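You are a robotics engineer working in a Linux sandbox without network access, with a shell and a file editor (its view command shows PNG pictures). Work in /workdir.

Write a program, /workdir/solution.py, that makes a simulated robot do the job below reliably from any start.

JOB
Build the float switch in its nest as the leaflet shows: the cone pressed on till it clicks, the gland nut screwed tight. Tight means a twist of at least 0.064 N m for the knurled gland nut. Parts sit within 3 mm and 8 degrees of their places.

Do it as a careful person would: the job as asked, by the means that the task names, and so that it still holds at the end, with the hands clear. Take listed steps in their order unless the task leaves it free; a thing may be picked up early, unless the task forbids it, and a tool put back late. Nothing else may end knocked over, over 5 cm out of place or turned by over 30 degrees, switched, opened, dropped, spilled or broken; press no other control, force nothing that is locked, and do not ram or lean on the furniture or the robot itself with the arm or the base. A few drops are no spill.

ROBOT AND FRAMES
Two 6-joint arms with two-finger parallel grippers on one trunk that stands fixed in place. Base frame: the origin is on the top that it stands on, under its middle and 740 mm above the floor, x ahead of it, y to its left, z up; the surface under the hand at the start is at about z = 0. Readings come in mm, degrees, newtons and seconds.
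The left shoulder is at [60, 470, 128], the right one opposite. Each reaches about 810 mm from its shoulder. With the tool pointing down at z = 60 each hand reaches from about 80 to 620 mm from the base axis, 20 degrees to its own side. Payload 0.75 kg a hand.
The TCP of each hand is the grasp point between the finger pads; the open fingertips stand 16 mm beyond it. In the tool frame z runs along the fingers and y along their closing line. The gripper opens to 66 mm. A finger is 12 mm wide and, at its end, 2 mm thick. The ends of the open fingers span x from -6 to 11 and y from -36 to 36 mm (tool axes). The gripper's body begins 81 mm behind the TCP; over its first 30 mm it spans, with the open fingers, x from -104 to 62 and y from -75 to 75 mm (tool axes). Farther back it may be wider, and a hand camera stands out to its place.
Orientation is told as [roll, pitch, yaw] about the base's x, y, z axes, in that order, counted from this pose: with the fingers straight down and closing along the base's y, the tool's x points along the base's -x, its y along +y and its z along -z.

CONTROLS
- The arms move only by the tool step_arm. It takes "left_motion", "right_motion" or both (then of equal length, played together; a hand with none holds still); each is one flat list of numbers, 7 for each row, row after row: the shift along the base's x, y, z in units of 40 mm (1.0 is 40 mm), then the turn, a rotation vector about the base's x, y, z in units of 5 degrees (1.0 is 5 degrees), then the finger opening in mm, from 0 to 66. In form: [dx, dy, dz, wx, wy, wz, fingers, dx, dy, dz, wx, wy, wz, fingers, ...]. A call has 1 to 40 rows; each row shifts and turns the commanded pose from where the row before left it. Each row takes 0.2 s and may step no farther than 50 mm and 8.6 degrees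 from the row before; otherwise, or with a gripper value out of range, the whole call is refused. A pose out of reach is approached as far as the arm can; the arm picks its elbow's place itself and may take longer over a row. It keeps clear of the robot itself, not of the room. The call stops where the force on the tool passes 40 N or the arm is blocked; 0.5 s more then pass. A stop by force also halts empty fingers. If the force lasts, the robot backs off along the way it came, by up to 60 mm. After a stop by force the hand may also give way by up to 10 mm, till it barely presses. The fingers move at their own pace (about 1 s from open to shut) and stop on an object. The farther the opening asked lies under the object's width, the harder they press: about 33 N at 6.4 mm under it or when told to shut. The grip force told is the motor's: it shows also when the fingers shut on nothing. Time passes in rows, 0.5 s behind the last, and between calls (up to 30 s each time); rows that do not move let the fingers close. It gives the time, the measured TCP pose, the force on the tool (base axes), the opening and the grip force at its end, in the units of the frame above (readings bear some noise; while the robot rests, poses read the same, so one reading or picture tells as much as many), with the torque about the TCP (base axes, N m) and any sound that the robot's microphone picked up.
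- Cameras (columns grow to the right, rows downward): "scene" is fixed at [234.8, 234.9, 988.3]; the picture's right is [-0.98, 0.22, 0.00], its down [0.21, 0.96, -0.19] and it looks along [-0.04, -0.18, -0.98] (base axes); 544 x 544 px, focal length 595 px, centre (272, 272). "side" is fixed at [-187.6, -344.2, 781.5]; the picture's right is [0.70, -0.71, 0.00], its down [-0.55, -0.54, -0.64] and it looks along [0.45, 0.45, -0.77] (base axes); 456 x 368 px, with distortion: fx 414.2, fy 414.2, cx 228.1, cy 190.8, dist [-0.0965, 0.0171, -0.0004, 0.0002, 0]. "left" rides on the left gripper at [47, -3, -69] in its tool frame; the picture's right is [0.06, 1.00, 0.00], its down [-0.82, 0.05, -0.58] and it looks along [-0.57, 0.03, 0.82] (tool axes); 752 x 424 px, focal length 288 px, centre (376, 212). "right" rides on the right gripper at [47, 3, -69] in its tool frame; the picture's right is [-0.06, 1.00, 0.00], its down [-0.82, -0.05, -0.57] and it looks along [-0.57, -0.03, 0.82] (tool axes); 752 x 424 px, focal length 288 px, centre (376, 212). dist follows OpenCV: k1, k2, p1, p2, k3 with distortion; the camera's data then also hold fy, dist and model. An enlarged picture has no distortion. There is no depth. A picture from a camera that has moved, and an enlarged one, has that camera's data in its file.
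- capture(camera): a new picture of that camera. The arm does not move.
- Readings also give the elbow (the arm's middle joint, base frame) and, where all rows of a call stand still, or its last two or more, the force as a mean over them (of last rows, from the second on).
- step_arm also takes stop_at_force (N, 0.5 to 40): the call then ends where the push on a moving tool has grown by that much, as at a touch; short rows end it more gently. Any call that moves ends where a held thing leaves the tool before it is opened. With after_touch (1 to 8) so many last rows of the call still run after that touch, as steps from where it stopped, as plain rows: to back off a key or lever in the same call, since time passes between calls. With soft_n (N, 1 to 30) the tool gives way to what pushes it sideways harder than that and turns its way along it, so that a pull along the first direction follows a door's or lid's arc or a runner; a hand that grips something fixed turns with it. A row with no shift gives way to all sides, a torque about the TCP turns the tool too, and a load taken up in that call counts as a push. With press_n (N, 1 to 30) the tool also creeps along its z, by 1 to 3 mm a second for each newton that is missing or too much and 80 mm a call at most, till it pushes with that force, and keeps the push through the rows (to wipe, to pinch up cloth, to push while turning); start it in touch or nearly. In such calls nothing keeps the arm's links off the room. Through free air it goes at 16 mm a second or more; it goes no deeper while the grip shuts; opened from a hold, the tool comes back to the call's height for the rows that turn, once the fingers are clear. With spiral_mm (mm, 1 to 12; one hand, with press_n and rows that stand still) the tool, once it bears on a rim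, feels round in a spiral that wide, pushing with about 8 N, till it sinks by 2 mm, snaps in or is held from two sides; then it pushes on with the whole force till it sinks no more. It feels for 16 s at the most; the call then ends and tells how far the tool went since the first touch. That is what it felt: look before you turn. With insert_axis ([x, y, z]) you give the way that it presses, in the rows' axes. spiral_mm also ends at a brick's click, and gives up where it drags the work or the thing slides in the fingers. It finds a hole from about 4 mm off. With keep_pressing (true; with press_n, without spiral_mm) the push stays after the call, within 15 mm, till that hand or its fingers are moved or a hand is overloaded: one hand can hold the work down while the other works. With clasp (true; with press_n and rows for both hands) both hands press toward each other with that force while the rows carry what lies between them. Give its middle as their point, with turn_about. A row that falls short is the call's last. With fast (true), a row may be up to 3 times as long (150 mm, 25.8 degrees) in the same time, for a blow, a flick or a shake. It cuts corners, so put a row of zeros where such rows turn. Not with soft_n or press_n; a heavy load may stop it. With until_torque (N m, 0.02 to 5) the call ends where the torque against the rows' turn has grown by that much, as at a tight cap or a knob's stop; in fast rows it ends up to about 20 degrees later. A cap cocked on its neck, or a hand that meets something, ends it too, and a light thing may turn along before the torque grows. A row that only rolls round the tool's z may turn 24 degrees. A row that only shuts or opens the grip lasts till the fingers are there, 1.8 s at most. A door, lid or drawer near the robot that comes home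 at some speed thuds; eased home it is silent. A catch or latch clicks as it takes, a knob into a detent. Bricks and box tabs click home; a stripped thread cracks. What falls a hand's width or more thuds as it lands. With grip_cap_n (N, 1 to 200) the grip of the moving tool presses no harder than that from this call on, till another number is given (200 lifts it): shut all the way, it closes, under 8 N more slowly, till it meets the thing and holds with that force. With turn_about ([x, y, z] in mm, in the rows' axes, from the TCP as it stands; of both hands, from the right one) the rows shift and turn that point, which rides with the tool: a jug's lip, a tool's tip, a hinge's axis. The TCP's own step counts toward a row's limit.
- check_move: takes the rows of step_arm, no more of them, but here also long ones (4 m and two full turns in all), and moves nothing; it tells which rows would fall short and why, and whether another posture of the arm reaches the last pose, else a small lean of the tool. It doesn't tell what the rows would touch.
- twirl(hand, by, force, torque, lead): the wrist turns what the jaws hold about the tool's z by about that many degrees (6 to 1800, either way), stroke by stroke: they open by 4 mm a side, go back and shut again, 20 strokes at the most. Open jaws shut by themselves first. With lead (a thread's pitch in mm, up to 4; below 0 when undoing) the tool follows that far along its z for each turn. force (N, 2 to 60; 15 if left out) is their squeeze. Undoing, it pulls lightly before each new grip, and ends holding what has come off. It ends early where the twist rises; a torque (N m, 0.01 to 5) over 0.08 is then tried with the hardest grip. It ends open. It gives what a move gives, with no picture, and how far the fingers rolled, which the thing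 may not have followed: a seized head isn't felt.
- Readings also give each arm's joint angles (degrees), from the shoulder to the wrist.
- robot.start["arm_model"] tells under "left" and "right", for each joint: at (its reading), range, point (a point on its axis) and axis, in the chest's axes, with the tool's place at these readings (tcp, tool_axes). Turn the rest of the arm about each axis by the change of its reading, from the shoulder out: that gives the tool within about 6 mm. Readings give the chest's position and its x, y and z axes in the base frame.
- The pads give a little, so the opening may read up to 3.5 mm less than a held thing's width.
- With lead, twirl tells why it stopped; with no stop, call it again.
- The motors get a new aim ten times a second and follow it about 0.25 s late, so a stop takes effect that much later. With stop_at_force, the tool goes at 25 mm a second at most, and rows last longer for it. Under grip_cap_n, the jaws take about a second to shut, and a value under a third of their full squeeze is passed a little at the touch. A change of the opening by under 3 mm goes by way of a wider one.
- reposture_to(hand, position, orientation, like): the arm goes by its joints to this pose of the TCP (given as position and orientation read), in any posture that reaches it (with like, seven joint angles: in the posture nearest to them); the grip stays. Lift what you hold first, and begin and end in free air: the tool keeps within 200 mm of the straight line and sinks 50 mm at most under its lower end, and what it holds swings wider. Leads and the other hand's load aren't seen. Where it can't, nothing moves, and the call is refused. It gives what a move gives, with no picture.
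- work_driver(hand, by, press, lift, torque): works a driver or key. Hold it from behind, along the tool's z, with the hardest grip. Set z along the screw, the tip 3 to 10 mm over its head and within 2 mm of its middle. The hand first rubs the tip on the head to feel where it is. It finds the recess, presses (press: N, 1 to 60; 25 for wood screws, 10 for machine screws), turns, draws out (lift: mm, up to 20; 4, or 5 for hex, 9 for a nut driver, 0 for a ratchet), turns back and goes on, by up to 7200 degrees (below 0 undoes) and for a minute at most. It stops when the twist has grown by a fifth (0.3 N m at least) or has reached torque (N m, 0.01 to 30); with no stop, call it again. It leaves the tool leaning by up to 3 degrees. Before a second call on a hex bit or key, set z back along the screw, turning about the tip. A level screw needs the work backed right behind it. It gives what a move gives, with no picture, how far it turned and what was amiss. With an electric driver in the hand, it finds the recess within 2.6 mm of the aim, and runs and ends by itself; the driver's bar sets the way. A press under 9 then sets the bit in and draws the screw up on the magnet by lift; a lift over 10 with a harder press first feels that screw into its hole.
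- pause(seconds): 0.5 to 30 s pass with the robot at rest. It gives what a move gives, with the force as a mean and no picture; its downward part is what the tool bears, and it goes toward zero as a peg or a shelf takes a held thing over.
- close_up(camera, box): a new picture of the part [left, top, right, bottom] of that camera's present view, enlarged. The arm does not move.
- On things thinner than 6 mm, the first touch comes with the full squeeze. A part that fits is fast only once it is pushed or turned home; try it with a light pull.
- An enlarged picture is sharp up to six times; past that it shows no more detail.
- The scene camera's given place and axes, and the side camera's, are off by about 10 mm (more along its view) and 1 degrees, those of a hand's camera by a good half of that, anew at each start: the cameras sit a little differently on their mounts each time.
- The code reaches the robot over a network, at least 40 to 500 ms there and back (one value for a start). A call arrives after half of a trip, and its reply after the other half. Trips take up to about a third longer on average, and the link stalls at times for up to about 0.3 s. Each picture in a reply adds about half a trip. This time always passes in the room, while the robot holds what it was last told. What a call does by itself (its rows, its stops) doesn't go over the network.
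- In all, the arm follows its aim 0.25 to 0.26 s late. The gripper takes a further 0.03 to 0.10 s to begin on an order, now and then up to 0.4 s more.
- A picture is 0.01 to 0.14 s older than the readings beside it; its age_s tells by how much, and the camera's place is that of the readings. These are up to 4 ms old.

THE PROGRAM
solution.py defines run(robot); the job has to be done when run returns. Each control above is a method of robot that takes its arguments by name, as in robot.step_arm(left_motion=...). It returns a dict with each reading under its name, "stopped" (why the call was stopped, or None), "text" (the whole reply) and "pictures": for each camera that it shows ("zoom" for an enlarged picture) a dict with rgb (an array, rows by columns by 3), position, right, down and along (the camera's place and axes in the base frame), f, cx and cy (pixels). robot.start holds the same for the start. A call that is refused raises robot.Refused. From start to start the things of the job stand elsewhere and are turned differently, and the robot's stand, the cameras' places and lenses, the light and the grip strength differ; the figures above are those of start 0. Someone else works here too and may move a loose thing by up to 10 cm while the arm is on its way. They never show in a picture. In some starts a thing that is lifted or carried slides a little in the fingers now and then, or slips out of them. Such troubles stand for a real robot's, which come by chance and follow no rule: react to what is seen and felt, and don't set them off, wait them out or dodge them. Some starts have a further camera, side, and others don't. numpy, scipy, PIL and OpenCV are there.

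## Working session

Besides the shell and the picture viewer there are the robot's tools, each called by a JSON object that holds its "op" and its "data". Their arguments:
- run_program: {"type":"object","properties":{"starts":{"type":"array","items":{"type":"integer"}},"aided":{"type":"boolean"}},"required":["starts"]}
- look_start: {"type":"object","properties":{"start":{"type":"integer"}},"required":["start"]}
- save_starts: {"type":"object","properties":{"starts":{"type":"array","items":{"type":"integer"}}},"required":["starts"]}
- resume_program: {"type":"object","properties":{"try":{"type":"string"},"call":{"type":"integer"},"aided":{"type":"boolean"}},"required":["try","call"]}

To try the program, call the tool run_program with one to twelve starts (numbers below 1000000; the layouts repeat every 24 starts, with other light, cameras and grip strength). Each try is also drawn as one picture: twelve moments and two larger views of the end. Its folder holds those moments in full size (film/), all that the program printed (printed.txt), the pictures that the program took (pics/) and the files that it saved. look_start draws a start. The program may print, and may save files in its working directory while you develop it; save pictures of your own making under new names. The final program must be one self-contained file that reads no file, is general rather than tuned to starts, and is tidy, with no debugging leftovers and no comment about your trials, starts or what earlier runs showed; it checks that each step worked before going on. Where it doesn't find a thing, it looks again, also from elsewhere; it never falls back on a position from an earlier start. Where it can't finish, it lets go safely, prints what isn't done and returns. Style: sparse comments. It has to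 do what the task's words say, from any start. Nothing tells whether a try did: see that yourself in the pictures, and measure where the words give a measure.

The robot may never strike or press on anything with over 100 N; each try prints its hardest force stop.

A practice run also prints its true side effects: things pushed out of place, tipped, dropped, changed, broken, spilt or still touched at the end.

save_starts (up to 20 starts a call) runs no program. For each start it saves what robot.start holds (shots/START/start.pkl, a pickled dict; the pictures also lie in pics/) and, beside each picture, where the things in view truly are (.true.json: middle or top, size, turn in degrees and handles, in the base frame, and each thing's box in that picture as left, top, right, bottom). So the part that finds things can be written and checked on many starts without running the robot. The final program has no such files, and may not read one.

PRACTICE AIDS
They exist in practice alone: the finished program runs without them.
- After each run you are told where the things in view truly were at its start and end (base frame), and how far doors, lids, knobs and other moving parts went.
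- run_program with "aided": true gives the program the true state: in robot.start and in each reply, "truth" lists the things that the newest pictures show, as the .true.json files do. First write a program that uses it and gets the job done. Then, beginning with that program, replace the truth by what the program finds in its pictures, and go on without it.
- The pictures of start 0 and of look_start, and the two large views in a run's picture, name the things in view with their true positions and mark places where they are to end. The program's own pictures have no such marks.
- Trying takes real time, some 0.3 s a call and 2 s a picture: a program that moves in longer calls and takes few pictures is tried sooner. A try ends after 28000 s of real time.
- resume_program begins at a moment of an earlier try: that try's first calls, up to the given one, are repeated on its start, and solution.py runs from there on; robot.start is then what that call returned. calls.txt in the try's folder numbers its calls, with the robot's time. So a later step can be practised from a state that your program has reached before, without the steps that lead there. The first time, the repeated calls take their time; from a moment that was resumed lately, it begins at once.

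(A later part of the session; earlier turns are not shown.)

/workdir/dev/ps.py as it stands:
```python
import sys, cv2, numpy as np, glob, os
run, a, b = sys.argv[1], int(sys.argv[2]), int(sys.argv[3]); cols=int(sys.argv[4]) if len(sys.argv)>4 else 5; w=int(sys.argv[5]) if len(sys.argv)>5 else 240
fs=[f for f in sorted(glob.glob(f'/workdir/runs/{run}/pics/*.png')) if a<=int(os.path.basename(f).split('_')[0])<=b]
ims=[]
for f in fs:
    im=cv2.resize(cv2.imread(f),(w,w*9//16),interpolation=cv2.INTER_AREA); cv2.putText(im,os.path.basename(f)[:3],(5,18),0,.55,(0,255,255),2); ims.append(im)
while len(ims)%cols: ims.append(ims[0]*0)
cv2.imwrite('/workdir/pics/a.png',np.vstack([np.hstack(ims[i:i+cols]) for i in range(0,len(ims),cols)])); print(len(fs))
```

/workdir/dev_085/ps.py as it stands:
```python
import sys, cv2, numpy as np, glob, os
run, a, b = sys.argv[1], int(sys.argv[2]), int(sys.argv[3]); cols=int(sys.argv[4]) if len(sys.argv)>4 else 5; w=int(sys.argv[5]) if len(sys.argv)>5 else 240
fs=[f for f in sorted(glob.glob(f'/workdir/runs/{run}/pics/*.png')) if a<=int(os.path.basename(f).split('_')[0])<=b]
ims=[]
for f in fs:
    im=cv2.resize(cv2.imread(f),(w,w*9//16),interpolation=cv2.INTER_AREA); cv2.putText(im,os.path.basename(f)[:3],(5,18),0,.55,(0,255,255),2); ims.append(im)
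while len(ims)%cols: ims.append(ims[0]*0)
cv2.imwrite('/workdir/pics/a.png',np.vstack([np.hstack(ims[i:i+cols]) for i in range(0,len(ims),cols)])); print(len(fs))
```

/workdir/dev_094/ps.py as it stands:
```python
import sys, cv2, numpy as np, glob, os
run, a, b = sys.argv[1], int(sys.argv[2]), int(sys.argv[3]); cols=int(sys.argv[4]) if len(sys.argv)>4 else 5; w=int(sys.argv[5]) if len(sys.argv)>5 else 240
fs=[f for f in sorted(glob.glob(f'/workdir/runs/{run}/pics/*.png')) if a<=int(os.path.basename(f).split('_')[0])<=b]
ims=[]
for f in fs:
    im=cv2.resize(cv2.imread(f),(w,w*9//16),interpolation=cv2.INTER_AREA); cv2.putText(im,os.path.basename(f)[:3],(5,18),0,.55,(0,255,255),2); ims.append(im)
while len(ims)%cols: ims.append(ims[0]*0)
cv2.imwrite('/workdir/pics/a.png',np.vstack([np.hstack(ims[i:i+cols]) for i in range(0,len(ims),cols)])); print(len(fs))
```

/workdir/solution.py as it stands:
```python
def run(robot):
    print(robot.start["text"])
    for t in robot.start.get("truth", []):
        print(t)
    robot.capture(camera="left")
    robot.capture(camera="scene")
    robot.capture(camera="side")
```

{"op": "resume_program", "data": {"try": "094_start502", "call": 216, "aided": true}}

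```text
start 502: the program ran to its end; ended at 362 s after 3 calls; force stops 0; side effects: fs cone is still touched; picture: runs/098_start502/film.png
truly, at the start (base frame, mm): float cup middle [6.0, -110.0, 25.0], turned -127.0 degrees; ball guide middle [-67.0, -146.0, 25.0], turned -96.0 degrees; steel ball middle [14.0, -201.0, 10.0], turned 5.0 degrees; microswitch carrier middle [-174.0, -160.0, 13.0], turned 14.0 degrees; float gasket middle [318.0, -38.0, 4.0], turned 56.0 degrees; float cone middle [419.0, 65.0, 30.0], turned 79.0 degrees; knurled gland nut middle [172.0, 222.0, 11.0], turned -7.0 degrees
truly, at the end (base frame, mm): float cup middle [85.0, -56.0, 33.0], turned -145.0 degrees; float gasket middle [85.0, -57.0, 46.0], turned 72.0 degrees; float cone middle [84.0, -56.0, 94.0], turned 6.0 degrees; knurled gland nut middle [172.0, 222.0, 11.0], turned -7.0 degrees; ball rest middle [-49.0, -262.0, 6.0], turned 45.0 degrees; leaflet middle [-143.0, 133.0, 133.0], turned 42.0 degrees
clock: 361.8
left_position: [85.8, -55.7, 133.4]
left_orientation: [-0.9, 0.5, 44.1]
left_force: [1.2, -18.3, 2.5]
left_mean force: [0.46, -18.96, 3.04]
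left_moment: [0.24, -0.08, 0.01]
left_finger_gap: 13.6
left_gripper_force: 32.7
left_joint angles: [87.3, 35.5, 0.0, 55.4, -0.2, 88.1, 131.3]
left_elbow: [71.0, 248.1, 338.2]
right_position: [303.8, -476.7, 285.5]
right_orientation: [-0.6, -0.2, -3.8]
right_force: [2.5, -0.2, -0.1]
right_mean force: [2.19, -0.41, 0.21]
right_moment: [0.02, 0.03, 0.02]
right_finger_gap: 64.8
right_gripper_force: 0.0
right_joint angles: [-1.0, -20.9, 0.0, 100.2, -0.7, 100.6, 2.6]
right_elbow: [9.1, -468.9, 430.0]
left joints allow a turn about the tool's z of: [300.0, -40.0]
chest position: [0.1, 0.1, 128.0]
chest axes: [[1.0, 0.0, 0.0], [0.0, 1.0, 0.0], [0.0, 0.0, 1.0]]
{'name': 'float cup', 'centre': [85.0, -56.0, 33.0], 'size': [59.0, 59.0, 50.0], 'yaw': -145.0, 'tilt': 0, 'foot_top_z': [8.0, 58.0]}
{'name': 'microswitch carrier', 'centre': [85.0, -57.0, 66.0], 'size': [38.0, 38.0, 25.0], 'yaw': 63.0, 'tilt': 0, 'foot_top_z': [53.0, 78.0]}
{'name': 'float gasket', 'centre': [85.0, -57.0, 46.0], 'size': [60.0, 60.0, 8.0], 'yaw': 72.0, 'tilt': 0, 'foot_top_z': [42.0, 50.0]}
{'name': 'float cone', 'centre': [84.0, -56.0, 94.0], 'size': [60.0, 60.0, 60.0], 'yaw': 6.0, 'tilt': 1, 'foot_top_z': [64.0, 125.0]}
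{'name': 'knurled gland nut', 'centre': [172.0, 222.0, 11.0], 'size': [25.0, 25.0, 22.0], 'yaw': -7.0, 'tilt': 0, 'foot_top_z': [0.0, 22.0]}
{'name': 'ball rest', 'centre': [-49.0, -262.0, 6.0], 'size': [44.0, 44.0, 12.0], 'yaw': 45.0, 'tilt': 0, 'foot_top_z': [0.0, 12.0]}
{'name': 'leaflet', 'centre': [-143.0, 133.0, 133.0], 'size': [420.0, 193.0, 265.0], 'yaw': 42.0, 'tilt': 0, 'foot_top_z': [0.0, 265.0]}
```

{"op": "resume_program", "data": {"try": "094_start502", "call": 217, "aided": true}}

```text
start 502: the program ran to its end; ended at 365 s after 3 calls; force stops 0; side effects: fs cone is still touched; picture: runs/099_start502/film.png
truly, at the start (base frame, mm): float cup middle [6.0, -110.0, 25.0], turned -127.0 degrees; ball guide middle [-67.0, -146.0, 25.0], turned -96.0 degrees; steel ball middle [14.0, -201.0, 10.0], turned 5.0 degrees; microswitch carrier middle [-174.0, -160.0, 13.0], turned 14.0 degrees; float gasket middle [318.0, -38.0, 4.0], turned 56.0 degrees; float cone middle [419.0, 65.0, 30.0], turned 79.0 degrees; knurled gland nut middle [172.0, 222.0, 11.0], turned -7.0 degrees
truly, at the end (base frame, mm): float cup middle [86.0, -56.0, 33.0], turned -145.0 degrees; ball guide middle [85.0, -56.0, 36.0], turned 51.0 degrees; microswitch carrier middle [91.0, -51.0, 68.0], turned 63.0 degrees; float gasket middle [86.0, -56.0, 46.0], turned 72.0 degrees; float cone middle [105.0, -42.0, 109.0], turned 6.0 degrees; knurled gland nut middle [172.0, 222.0, 11.0], turned -7.0 degrees; leaflet middle [-143.0, 133.0, 133.0], turned 42.0 degrees; ball rest middle [-49.0, -262.0, 6.0], turned 45.0 degrees
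clock: 364.8
left_position: [107.1, -42.7, 146.5]
left_orientation: [-0.2, 0.2, 44.5]
left_force: [0.0, -1.1, -5.1]
left_moment: [-0.31, -0.01, 0.04]
left_finger_gap: 13.6
left_gripper_force: 32.8
left_joint angles: [84.7, 33.1, 0.0, 56.9, 0.0, 89.6, 129.2]
left_elbow: [79.9, 257.0, 346.9]
right_position: [303.8, -476.6, 285.8]
right_orientation: [-0.7, -0.2, -3.8]
right_force: [1.1, -0.5, 1.3]
right_moment: [0.04, 0.0, 0.01]
right_finger_gap: 64.8
right_gripper_force: 0.1
right_joint angles: [-1.0, -20.9, 0.0, 100.2, -0.7, 100.6, 2.6]
right_elbow: [9.0, -468.9, 429.9]
left joints allow a turn about the tool's z of: [300.0, -40.0]
chest position: [0.1, 0.1, 128.0]
chest axes: [[1.0, 0.0, 0.0], [0.0, 1.0, 0.0], [0.0, 0.0, 1.0]]
{'name': 'float cup', 'centre': [86.0, -56.0, 33.0], 'size': [59.0, 59.0, 50.0], 'yaw': -145.0, 'tilt': 0, 'foot_top_z': [8.0, 58.0]}
{'name': 'microswitch carrier', 'centre': [91.0, -51.0, 68.0], 'size': [38.0, 38.0, 25.0], 'yaw': 65.0, 'tilt': 25, 'foot_top_z': [47.0, 90.0]}
{'name': 'float gasket', 'centre': [86.0, -56.0, 46.0], 'size': [60.0, 60.0, 8.0], 'yaw': 72.0, 'tilt': 0, 'foot_top_z': [42.0, 50.0]}
{'name': 'float cone', 'centre': [105.0, -43.0, 107.0], 'size': [60.0, 60.0, 60.0], 'yaw': 6.0, 'tilt': 0, 'foot_top_z': [77.0, 138.0]}
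{'name': 'knurled gland nut', 'centre': [172.0, 222.0, 11.0], 'size': [25.0, 25.0, 22.0], 'yaw': -7.0, 'tilt': 0, 'foot_top_z': [0.0, 22.0]}
{'name': 'leaflet', 'centre': [-143.0, 133.0, 133.0], 'size': [420.0, 193.0, 265.0], 'yaw': 42.0, 'tilt': 0, 'foot_top_z': [0.0, 265.0]}
{'name': 'ball rest', 'centre': [-49.0, -262.0, 6.0], 'size': [44.0, 44.0, 12.0], 'yaw': 45.0, 'tilt': 0, 'foot_top_z': [0.0, 12.0]}
```

```bash
cd /workdir; sed -n 1773,1900p plain_094.py
```

```text
    def fit_in(self, arm):
        name, part = arm.held, PARTS[arm.held]
        self.carried, self.suspect, arm.heard = name, name, False
        target = self.bring(arm)
        for _ in range(3):
            target = self.line_up(arm, target)
            if self.insert(arm, target):
                break
            arm.straight(target.shifted(UP * (part.mouth - part.seat + 6)) @ arm.hold.inv(), 4)
            target = self.take_aim(arm, target)
            if tilt_of((arm.pose @ arm.hold).R) > 15 * DEG:
                raise Failed(f"the {part.title} has swivelled in the fingers")
        else:
            raise Failed(f"the {part.title} doesn't go home")
        left_at = arm.pose @ arm.hold
        self.let_go(arm)
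        if name == "gasket" and left_at.p[2] > target.p[2] + 7:
            self.press_gasket(arm, left_at)
        if not self.inspect(arm, name):
            raise Failed(f"the {part.title} doesn't sit in its place")

    def hangs(self, name):
        """Tells whether this is the gasket, caught askew round the cup's neck."""
        built = self.bench.built
        return name == "gasket" and name in built and norm(built[name].p[:2]) < 2 and built[name].p[2] < 56

    def press_gasket(self, arm, place):
        """Pushes the gasket down the neck with the fingertips, one of them on its high side."""
        bench, seat = self.bench, self.seat("gasket")
        poses = [grip_pose("gasket", seat, yaw, 0) for yaw in YAWS]
        lean = unit(place.R[:2, 2] + 1e-6)
        merit = [10 * abs(p.R[:2, 1] @ lean) - abs(arm.linkage.stance(p)[3] - arm.stance[3]) / 2 for p in poses]
        yaw = YAWS[np.argmax(np.minimum(self.fit_clearances(arm, "gasket", poses), 15) + merit)]
        arm.opening = 51.8
        bench.travel(arm, grip_pose("gasket", seat.shifted(UP * 50), yaw, 0))
        for tolerance in (1.0, 0.5):
            seat = self.landmark(arm, bench.view(arm.side, cube(seat.p - UP * 10, 45)), "gasket", seat)
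            if not seat:
                raise Failed("the seat of the gasket doesn't show")
            arm.settle(grip_pose("gasket", seat.shifted(UP * 26), yaw, 0), tolerance, slop=2)
        arm.lower(grip_pose("gasket", seat.shifted(UP * 14.5), yaw, 0).p, (0, 0, 0))
        arm.set_fingers(55.5)  # from here on they pass beside the neck
        arm.lower(grip_pose("gasket", seat.shifted(UP * 8), yaw, 0).p, (0, 0, 0))
        bench.built.pop("gasket", None)
        arm.straight(arm.pose.shifted(UP * 35), 6)

    def overlook(self, arm, name):
        """Takes the hand's camera over a part's seat, and then over it from other sides. Gives the pictures."""
        part, taken = PARTS[name], []
        top = self.bench.place("nest").p + UP * max(part.seat + part.height, part.mouth)
        poses = [pointing_down(top, yaw) @ Pose((-24, 0, -62)) for yaw in YAWS]
        stances = np.array([arm.linkage.stance(pose) for pose in poses])
        rolls = stances[:, 3]
        self.take(arm)
        for _ in range(3):
            clear = self.bench.room(arm).clearance(stances)
            wish = np.min([abs(rolls - roll) for roll in taken], 0) if taken else -abs(rolls - arm.stance[3])
            k = np.argmax(np.where(clear > 20, np.minimum(wish, 1.5), clear - 100))
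            taken.append(rolls[k])
            self.bench.travel(arm, poses[k])
            yield self.bench.view(arm.side, cube(top / [1, 1, 2], np.array([50, 50, top[2] / 2])))

    def sight_in_seat(self, arm, view, name, due):
        """Fits a part that should stand at due on the nest. Gives its pose relative to that."""
        bench, part = self.bench, PARTS[name]
        bench.built[name] = due
        place, seat = bench.place(name), self.landmark(arm, view, name, self.seat(name))
        del bench.built[name]
        if not seat:
            return Fit(Pose())
        place = place.shifted(seat.p - self.seat(name).p)
        if name == "ball":
            ring = np.array([(math.cos(a), math.sin(a), 0) for a in YAWS])
            inner, rim = (np.median(view.sample(view.project(place.p + points)[None])[..., 1])
                          for points in (ring * 3 + UP * 19, ring * 12 + UP * (part.mouth - part.seat)))
            return Fit(Pose(), float(inner > 0.3 * rim))
        found = refit(view, SHAPES[name], place, [1, 1, 1.2, 0.01, 0.01, 0.05], [3, 3, 6, 0.09, 0.09, 0.1],
                      bench.hiders(arm.side, name, place.p), clearly(name))
        return Fit(place.inv() @ found.pose, found.support)

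    def inspect(self, arm, name):
        """Tells whether a part sits in its place. One that lies askew there is noted as such."""
        part = PARTS[name]
        due, middle = upright(UP * (part.seat + (self.nut_rise() if name == "nut" else 0)), CREEP), UP * part.height / 2
        off, tilt = {"cone": (4.5, 8), "nut": (4.5, 15)}.get(name, (2.8, 6))  # these two hardly show them from above
        best, home = Fit(None, 0.38), False
        for view in self.overlook(arm, name):
            found = self.sight_in_seat(arm, view, name, due)
            if found.support > best.support - (0 if home else 0.05):
                best = found
                home = norm(best.pose(middle) - middle) < off and tilt_of(best.pose.R) < tilt * DEG
                home &= name != "cone" or self.clicked
            if home and best.support > clearly(name):
                break
        if home:
            self.bench.built[name] = due @ upright((0, 0, 0), wrap(best.pose.yaw, math.pi))
        elif best.pose and best.pose(middle)[2] > middle[2] - 8 and not (name == "cone" and self.clicked):
            self.bench.built[name] = due @ best.pose
        return home

    # -- the nut

    def nut_rise(self):
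        return PITCH * max(FREE_TURN - self.turned, 0) / (2 * math.pi)

    def grip_nut(self, arm, seat, aside=0.0):
        """Grips the nut with the hand rolled back as far as there is room."""
        first = self.sweep(arm)[0]
        if first - arm.stance[3] > 5 * DEG:
            arm.roll(arm.stance[3] - first)
        goal = grip_pose("nut", seat.shifted(UP * self.nut_rise()), arm.linkage.stance(seat)[0] + first, 0)
        arm.settle(goal @ Pose((0, aside, 0)), 1.0)
        arm.set_fingers(0)
        if abs(arm.gap - PARTS["nut"].width + 1) > 3:
            raise Failed("the gland nut isn't in the fingers")

    def turn_nut(self, arm, angle, pace, torque, push=0.28):
        """Tells whether the torque stopped the turn. The push, a share of the squeeze, holds the float in its nest."""
        before = arm.stance[3]
        arm.bear(push * arm.squeeze)
        free = arm.roll(max(min(angle, before - self.sweep(arm)[1]), 3 * DEG), pace, until_torque=torque)
        self.turned += before - arm.stance[3]
        return not free

    def free_nut(self, arm):
        before = arm.stance[3]
        arm.bear(0)
        self.turned += before - arm.stance[3]
```

```bash
cd /workdir; cp plain_094.py solution.py; md5sum solution.py
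```

```text
1456f50bc22811b8b97ae6d6dd7819b5  solution.py
```

{"op": "run_program", "data": {"starts": [506,507,508,509,510,511,512,513,514,515,516,517]}}

```text
start 506: the program ran to its end; ended at 600 s after 347 calls; force stops 0; side effects: none; picture: runs/100_start506/film.png
truly, at the start (base frame, mm): float cup middle [253.0, 269.0, 25.0], turned 128.0 degrees; ball guide middle [229.0, 423.0, 25.0], turned -123.0 degrees; steel ball middle [212.0, 292.0, 10.0], turned -10.0 degrees; microswitch carrier middle [273.0, 378.0, 13.0], turned -13.0 degrees; float gasket middle [130.0, 229.0, 4.0], turned 150.0 degrees; float cone middle [6.0, 195.0, 30.0], turned -67.0 degrees; knurled gland nut middle [103.0, 4.0, 11.0], turned -49.0 degrees; ball rest middle [332.0, 332.0, 6.0], turned -135.0 degrees; leaflet middle [362.0, -52.0, 133.0], turned -149.0 degrees
truly, at the end (base frame, mm): float cup middle [198.0, 128.0, 33.0], turned 91.0 degrees; ball guide middle [198.0, 128.0, 36.0], turned 170.0 degrees; steel ball middle [197.0, 128.0, 21.0], turned -47.0 degrees; microswitch carrier middle [198.0, 128.0, 66.0], turned -134.0 degrees; float gasket middle [198.0, 128.0, 46.0], turned 135.0 degrees; float cone middle [198.0, 128.0, 80.0], turned -54.0 degrees; knurled gland nut middle [198.0, 128.0, 111.0], turned -46.0 degrees; ball rest middle [332.0, 332.0, 6.0], turned -135.0 degrees
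Mishap: the gasket doesn't sit in its place. Trying again.

start 507: the program ran to its end; ended at 576 s after 356 calls; force stops 0; side effects: none; picture: runs/100_start507/film.png
truly, at the start (base frame, mm): float cup middle [302.0, -41.0, 25.0], turned -41.0 degrees; ball guide middle [52.0, 68.0, 25.0], turned -141.0 degrees; steel ball middle [192.0, -138.0, 10.0], turned 13.0 degrees; microswitch carrier middle [77.0, -122.0, 13.0], turned 26.0 degrees; float gasket middle [218.0, 134.0, 4.0], turned 45.0 degrees; float cone middle [411.0, 210.0, 30.0], turned -15.0 degrees; knurled gland nut middle [134.0, -75.0, 11.0], turned 2.0 degrees; ball rest middle [21.0, -191.0, 6.0], turned 45.0 degrees; leaflet middle [-87.0, 202.0, 133.0], turned 48.0 degrees
truly, at the end (base frame, mm): float cup middle [156.0, 15.0, 33.0], turned -40.0 degrees; ball guide middle [155.0, 15.0, 36.0], turned -132.0 degrees; steel ball middle [155.0, 15.0, 21.0], turned 5.0 degrees; microswitch carrier middle [155.0, 15.0, 66.0], turned -136.0 degrees; float gasket middle [155.0, 15.0, 46.0], turned 10.0 degrees; float cone middle [156.0, 15.0, 80.0], turned -73.0 degrees; knurled gland nut middle [156.0, 15.0, 111.0], turned -16.0 degrees; leaflet middle [-87.0, 202.0, 133.0], turned 48.0 degrees

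start 508: the program ran to its end; ended at 719 s after 382 calls; force stops 0; side effects: none; picture: runs/100_start508/film.png
truly, at the start (base frame, mm): float cup middle [147.0, -329.0, 25.0], turned -4.0 degrees; ball guide middle [-40.0, 188.0, 25.0], turned 178.0 degrees; steel ball middle [89.0, 22.0, 18.0], turned 57.0 degrees; microswitch carrier middle [60.0, -242.0, 13.0], turned 101.0 degrees; float gasket middle [256.0, 31.0, 4.0], turned -117.0 degrees; float cone middle [226.0, -90.0, 30.0], turned 5.0 degrees; knurled gland nut middle [137.0, 278.0, 11.0], turned -170.0 degrees; ball rest middle [150.0, -220.0, 6.0], turned 90.0 degrees
truly, at the end (base frame, mm): float cup middle [100.0, 20.0, 33.0], turned 5.0 degrees; ball guide middle [100.0, 21.0, 36.0], turned 151.0 degrees; steel ball middle [100.0, 21.0, 21.0], turned -61.0 degrees; microswitch carrier middle [100.0, 21.0, 66.0], turned 86.0 degrees; float gasket middle [100.0, 20.0, 46.0], turned -120.0 degrees; float cone middle [100.0, 20.0, 80.0], turned 8.0 degrees; knurled gland nut middle [100.0, 20.0, 111.0], turned 148.0 degrees; ball rest middle [150.0, -220.0, 6.0], turned 90.0 degrees

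start 509: the program ran to its end; ended at 1033 s after 453 calls; force stops 0; side effects: none; picture: runs/100_start509/film.png
truly, at the start (base frame, mm): float cup middle [201.0, -73.0, 25.0], turned -37.0 degrees; ball guide middle [-119.0, -83.0, 25.0], turned 15.0 degrees; steel ball middle [47.0, -72.0, 10.0], turned 108.0 degrees; microswitch carrier middle [-28.0, -125.0, 13.0], turned -73.0 degrees; float gasket middle [359.0, 223.0, 4.0], turned 76.0 degrees; float cone middle [333.0, 82.0, 30.0], turned 162.0 degrees; knurled gland nut middle [227.0, 241.0, 11.0], turned 103.0 degrees; ball rest middle [21.0, -191.0, 6.0], turned 45.0 degrees; leaflet middle [-68.0, 210.0, 133.0], turned 41.0 degrees
truly, at the end (base frame, mm): float cup middle [318.0, -132.0, 25.0], turned -53.0 degrees; ball guide middle [322.0, -132.0, 32.0], turned -20.0 degrees; steel ball middle [318.0, -132.0, 13.0], turned 126.0 degrees; microswitch carrier middle [309.0, -136.0, 59.0], turned 58.0 degrees; float gasket middle [359.0, 223.0, 4.0], turned 76.0 degrees; float cone middle [333.0, 82.0, 30.0], turned 162.0 degrees; knurled gland nut middle [227.0, 241.0, 11.0], turned 103.0 degrees
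Mishap: the microswitch carrier doesn't sit in its place. Trying again.
Mishap: the microswitch carrier isn't to be seen. Trying again.
Mishap: the toppled carrier isn't where it was. Trying again.
Mishap: the toppled carrier isn't where it was. Trying again.
Mishap: the toppled carrier isn't where it was. Trying again.
Mishap: the toppled carrier isn't where it was. Trying again.
Mishap: the fallen carrier isn't where it was. Trying again.
Giving up: the toppled carrier isn't where it was. Not done: fitting the microswitch carrier, fitting the gasket, fitting the cone, fitting the gland nut, tightening the gland nut.

start 510: the program ran to its end; ended at 653 s after 391 calls; force stops 0; side effects: none; picture: runs/100_start510/film.png
truly, at the start (base frame, mm): float cup middle [258.0, -129.0, 25.0], turned 62.0 degrees; ball guide middle [196.0, -186.0, 25.0], turned 8.0 degrees; steel ball middle [195.0, -28.0, 10.0], turned 12.0 degrees; microswitch carrier middle [6.0, -149.0, 13.0], turned 30.0 degrees; float gasket middle [84.0, 62.0, 4.0], turned 150.0 degrees; float cone middle [387.0, -60.0, 30.0], turned -106.0 degrees; knurled gland nut middle [151.0, 211.0, 11.0], turned 57.0 degrees
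truly, at the end (base frame, mm): float cup middle [85.0, -56.0, 33.0], turned -9.0 degrees; ball guide middle [85.0, -57.0, 36.0], turned -94.0 degrees; steel ball middle [86.0, -57.0, 21.0], turned -100.0 degrees; microswitch carrier middle [86.0, -57.0, 66.0], turned 40.0 degrees; float gasket middle [85.0, -57.0, 46.0], turned 56.0 degrees; float cone middle [85.0, -56.0, 80.0], turned -136.0 degrees; knurled gland nut middle [85.0, -56.0, 111.0], turned 16.0 degrees

start 511: the program ran to its end; ended at 745 s after 455 calls; force stops 0; side effects: none; picture: runs/100_start511/film.png
truly, at the start (base frame, mm): float cup middle [308.0, -248.0, 25.0], turned -166.0 degrees; ball guide middle [137.0, 45.0, 25.0], turned -167.0 degrees; steel ball middle [215.0, -286.0, 10.0], turned -104.0 degrees; microswitch carrier middle [-16.0, -316.0, 13.0], turned 111.0 degrees; float gasket middle [251.0, -1.0, 4.0], turned -81.0 degrees; float cone middle [75.0, -166.0, 30.0], turned -118.0 degrees; knurled gland nut middle [71.0, 42.0, 11.0], turned 81.0 degrees; ball rest middle [150.0, -320.0, 6.0], turned 90.0 degrees
truly, at the end (base frame, mm): float cup middle [100.0, -80.0, 33.0], turned 91.0 degrees; ball guide middle [100.0, -80.0, 36.0], turned 50.0 degrees; steel ball middle [101.0, -80.0, 21.0], turned 54.0 degrees; microswitch carrier middle [100.0, -79.0, 66.0], turned 105.0 degrees; float gasket middle [100.0, -80.0, 46.0], turned -13.0 degrees; float cone middle [100.0, -80.0, 80.0], turned 55.0 degrees; knurled gland nut middle [100.0, -80.0, 111.0], turned -106.0 degrees; ball rest middle [150.0, -320.0, 6.0], turned 90.0 degrees
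Mishap: the gasket doesn't sit in its place. Trying again.

start 512: the program ran to its end; ended at 737 s after 350 calls; force stops 0; side effects: none; picture: runs/100_start512/film.png
truly, at the start (base frame, mm): float cup middle [156.0, -287.0, 25.0], turned -9.0 degrees; ball guide middle [243.0, -235.0, 25.0], turned -70.0 degrees; steel ball middle [281.0, -134.0, 10.0], turned 22.0 degrees; microswitch carrier middle [198.0, -101.0, 13.0], turned -120.0 degrees; float gasket middle [57.0, -117.0, 4.0], turned 49.0 degrees; float cone middle [-112.0, 163.0, 30.0], turned 129.0 degrees; knurled gland nut middle [76.0, 149.0, 11.0], turned -173.0 degrees; ball rest middle [332.0, -191.0, 6.0], turned 135.0 degrees
truly, at the end (base frame, mm): float cup middle [127.0, -57.0, 33.0], turned -2.0 degrees; ball guide middle [127.0, -57.0, 36.0], turned -52.0 degrees; steel ball middle [128.0, -56.0, 21.0], turned -21.0 degrees; microswitch carrier middle [128.0, -57.0, 66.0], turned -41.0 degrees; float gasket middle [127.0, -56.0, 46.0], turned 74.0 degrees; float cone middle [127.0, -57.0, 80.0], turned 155.0 degrees; knurled gland nut middle [127.0, -57.0, 111.0], turned 174.0 degrees; ball rest middle [332.0, -191.0, 6.0], turned 135.0 degrees

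start 513: the program ran to its end; ended at 633 s after 346 calls; force stops 0; side effects: none; picture: runs/100_start513/film.png
truly, at the start (base frame, mm): float cup middle [425.0, 256.0, 25.0], turned -106.0 degrees; ball guide middle [321.0, 489.0, 25.0], turned 107.0 degrees; steel ball middle [327.0, 255.0, 10.0], turned -113.0 degrees; microswitch carrier middle [395.0, 376.0, 13.0], turned 23.0 degrees; float gasket middle [107.0, 163.0, 4.0], turned -144.0 degrees; float cone middle [265.0, 72.0, 30.0], turned 59.0 degrees; knurled gland nut middle [26.0, 132.0, 11.0], turned 52.0 degrees; ball rest middle [332.0, 403.0, 6.0], turned -135.0 degrees
truly, at the end (base frame, mm): float cup middle [198.0, 198.0, 33.0], turned -155.0 degrees; ball guide middle [197.0, 198.0, 36.0], turned 16.0 degrees; steel ball middle [197.0, 198.0, 21.0], turned -152.0 degrees; microswitch carrier middle [197.0, 197.0, 66.0], turned 45.0 degrees; float gasket middle [197.0, 198.0, 46.0], turned -143.0 degrees; float cone middle [198.0, 198.0, 80.0], turned 38.0 degrees; knurled gland nut middle [198.0, 198.0, 111.0], turned 61.0 degrees; ball rest middle [332.0, 403.0, 6.0], turned -135.0 degrees

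start 514: the program ran to its end; ended at 707 s after 415 calls; force stops 0; side effects: none; picture: runs/100_start514/film.png
truly, at the start (base frame, mm): float cup middle [12.0, -160.0, 25.0], turned -143.0 degrees; ball guide middle [193.0, -401.0, 25.0], turned -54.0 degrees; steel ball middle [84.0, -207.0, 10.0], turned 125.0 degrees; microswitch carrier middle [34.0, -289.0, 13.0], turned -126.0 degrees; float gasket middle [57.0, 117.0, 4.0], turned 155.0 degrees; float cone middle [153.0, 113.0, 30.0], turned -13.0 degrees; knurled gland nut middle [112.0, 11.0, 11.0], turned -38.0 degrees; ball rest middle [150.0, -320.0, 6.0], turned 90.0 degrees
truly, at the end (base frame, mm): float cup middle [100.0, -80.0, 33.0], turned 69.0 degrees; ball guide middle [99.0, -80.0, 36.0], turned -24.0 degrees; steel ball middle [99.0, -80.0, 21.0], turned 35.0 degrees; microswitch carrier middle [99.0, -80.0, 66.0], turned 84.0 degrees; float gasket middle [100.0, -80.0, 46.0], turned 61.0 degrees; float cone middle [100.0, -80.0, 80.0], turned -15.0 degrees; knurled gland nut middle [100.0, -80.0, 111.0], turned -60.0 degrees; ball rest middle [150.0, -320.0, 6.0], turned 90.0 degrees

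start 515: the program ran to its end; ended at 605 s after 358 calls; force stops 0; side effects: none; picture: runs/100_start515/film.png
truly, at the start (base frame, mm): float cup middle [348.0, 21.0, 25.0], turned 24.0 degrees; ball guide middle [169.0, -9.0, 25.0], turned -45.0 degrees; steel ball middle [88.0, -29.0, 10.0], turned -59.0 degrees; microswitch carrier middle [2.0, -116.0, 13.0], turned 162.0 degrees; float gasket middle [496.0, 106.0, 4.0], turned 88.0 degrees; float cone middle [355.0, 176.0, 30.0], turned 42.0 degrees; knurled gland nut middle [509.0, 265.0, 11.0], turned 173.0 degrees; leaflet middle [191.0, 276.0, 133.0], turned 39.0 degrees; ball rest middle [92.0, -120.0, 6.0], turned 45.0 degrees
truly, at the end (base frame, mm): float cup middle [227.0, 84.0, 33.0], turned 58.0 degrees; ball guide middle [226.0, 85.0, 36.0], turned 24.0 degrees; steel ball middle [227.0, 85.0, 21.0], turned -53.0 degrees; microswitch carrier middle [226.0, 84.0, 66.0], turned -140.0 degrees; float gasket middle [226.0, 84.0, 46.0], turned -1.0 degrees; float cone middle [227.0, 84.0, 80.0], turned 3.0 degrees; knurled gland nut middle [227.0, 84.0, 111.0], turned 116.0 degrees; leaflet middle [191.0, 276.0, 133.0], turned 39.0 degrees

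start 516: the program ran to its end; ended at 619 s after 392 calls; force stops 0; side effects: none; picture: runs/100_start516/film.png
truly, at the start (base frame, mm): float cup middle [53.0, -165.0, 25.0], turned -144.0 degrees; ball guide middle [63.0, 57.0, 25.0], turned -113.0 degrees; steel ball middle [160.0, -239.0, 10.0], turned 26.0 degrees; microswitch carrier middle [-21.0, -325.0, 13.0], turned -40.0 degrees; float gasket middle [173.0, 99.0, 4.0], turned 70.0 degrees; float cone middle [-10.0, 151.0, 30.0], turned 155.0 degrees; knurled gland nut middle [208.0, -110.0, 11.0], turned -25.0 degrees; ball rest middle [150.0, -320.0, 6.0], turned 90.0 degrees
truly, at the end (base frame, mm): float cup middle [100.0, -80.0, 33.0], turned -28.0 degrees; ball guide middle [100.0, -80.0, 36.0], turned 4.0 degrees; steel ball middle [100.0, -80.0, 21.0], turned 120.0 degrees; microswitch carrier middle [101.0, -80.0, 66.0], turned 91.0 degrees; float gasket middle [100.0, -80.0, 46.0], turned -105.0 degrees; float cone middle [100.0, -80.0, 80.0], turned -23.0 degrees; knurled gland nut middle [100.0, -80.0, 111.0], turned 156.0 degrees; ball rest middle [150.0, -320.0, 6.0], turned 90.0 degrees
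Mishap: the guide isn't where it was. Trying again.

start 517: the program ran to its end; ended at 698 s after 399 calls; force stops 0; side effects: none; picture: runs/100_start517/film.png
truly, at the start (base frame, mm): float cup middle [228.0, 56.0, 25.0], turned -34.0 degrees; ball guide middle [94.0, 92.0, 25.0], turned 62.0 degrees; steel ball middle [70.0, -183.0, 10.0], turned 79.0 degrees; microswitch carrier middle [85.0, -120.0, 13.0], turned 50.0 degrees; float gasket middle [326.0, 75.0, 4.0], turned -122.0 degrees; float cone middle [266.0, 302.0, 30.0], turned -87.0 degrees; knurled gland nut middle [123.0, 143.0, 11.0], turned 178.0 degrees; ball rest middle [150.0, -220.0, 6.0], turned 90.0 degrees
truly, at the end (base frame, mm): float cup middle [100.0, 20.0, 33.0], turned -92.0 degrees; ball guide middle [100.0, 20.0, 36.0], turned 116.0 degrees; steel ball middle [100.0, 21.0, 21.0], turned -116.0 degrees; microswitch carrier middle [100.0, 20.0, 66.0], turned 91.0 degrees; float gasket middle [100.0, 20.0, 46.0], turned -157.0 degrees; float cone middle [100.0, 20.0, 80.0], turned -155.0 degrees; knurled gland nut middle [100.0, 20.0, 111.0], turned 128.0 degrees; ball rest middle [150.0, -220.0, 6.0], turned 90.0 degrees
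Mishap: the nut isn't where it was. Trying again.
```

```bash
cd /workdir; ls runs/100_start509/pics | grep png | tr '\n' ' '; python3 dev/ps.py 100_start509 135 260 5 256
```

```text
000_left.png 000_right.png 000_scene.png 000_side.png 001_zoom.png 006_scene.png 007_zoom.png 008_zoom.png 009_zoom.png 010_zoom.png 011_zoom.png 012_zoom.png 013_zoom.png 015_zoom.png 016_zoom.png 017_zoom.png 018_zoom.png 019_zoom.png 020_zoom.png 023_left.png 024_left.png 027_left.png 028_zoom.png 032_left.png 033_zoom.png 038_right.png 039_right.png 042_right.png 043_zoom.png 046_right.png 047_zoom.png 050_zoom.png 052_zoom.png 062_zoom.png 066_zoom.png 074_zoom.png 079_zoom.png 082_zoom.png 085_zoom.png 096_zoom.png 106_zoom.png 109_zoom.png 117_zoom.png 121_zoom.png 124_zoom.png 137_zoom.png 142_zoom.png 150_zoom.png 152_zoom.png 154_zoom.png 165_zoom.png 169_zoom.png 179_zoom.png 183_zoom.png 186_zoom.png 188_zoom.png 194_zoom.png 196_zoom.png 199_zoom.png 201_scene.png 204_scene.png 207_scene.png 210_scene.png 213_left.png 215_left.png 219_right.png 220_zoom.png 221_zoom.png 222_zoom.png 224_right.png 225_zoom.png 226_zoom.png 227_zoom.png 229_zoom.png 231_right.png 232_zoom.png 233_zoom.png 234_zoom.png 235_zoom.png 237_right.png 238_zoom.png 241_right.png 242_zoom.png 245_zoom.png 247_zoom.png 251_zoom.png 253_scene.png 254_zoom.png 257_scene.png 258_zoom.png 261_scene.png 262_zoom.png 265_scene.png 266_zoom.png 269_left.png 270_zoom.png 273_zoom.png 278_scene.png 279_zoom.png 282_scene.png 283_zoom.png 286_scene.png 287_zoom.png 290_scene.png 291_zoom.png 294_left.png 295_zoom.png 297_left.png 298_zoom.png 302_zoom.png 306_scene.png 307_zoom.png 310_scene.png 311_zoom.png 314_scene.png 315_zoom.png 318_scene.png 319_zoom.png 322_left.png 323_zoom.png 325_left.png 326_zoom.png 329_right.png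 330_zoom.png 333_right.png 334_zoom.png 336_right.png 337_zoom.png 339_right.png 340_zoom.png 342_right.png 343_zoom.png 345_scene.png 346_zoom.png 349_scene.png 350_zoom.png 353_scene.png 354_zoom.png 357_scene.png 358_zoom.png 361_left.png 362_zoom.png 365_zoom.png 369_scene.png 370_zoom.png 373_scene.png 374_zoom.png 377_scene.png 378_zoom.png 381_scene.png 382_zoom.png 385_left.png 386_zoom.png 388_left.png 389_zoom.png 392_zoom.png 397_scene.png 398_zoom.png 401_scene.png 402_zoom.png 405_scene.png 406_zoom.png 409_scene.png 410_zoom.png 413_left.png 414_zoom.png 416_left.png 417_zoom.png 420_right.png 421_zoom.png 423_right.png 424_zoom.png 426_zoom.png 431_scene.png 432_zoom.png 435_scene.png 436_zoom.png 439_scene.png 440_zoom.png 443_scene.png 444_zoom.png 447_left.png 448_zoom.png 450_left.png 451_zoom.png 454_right.png 455_zoom.png 457_right.png 458_zoom.png 460_right.png 461_zoom.png 463_right.png 464_zoom.png 467_right.png 468_zoom.png 470_scene.png 471_zoom.png 474_scene.png 475_zoom.png 478_scene.png 479_zoom.png 482_scene.png 483_zoom.png 486_left.png 487_zoom.png 490_zoom.png 45
```

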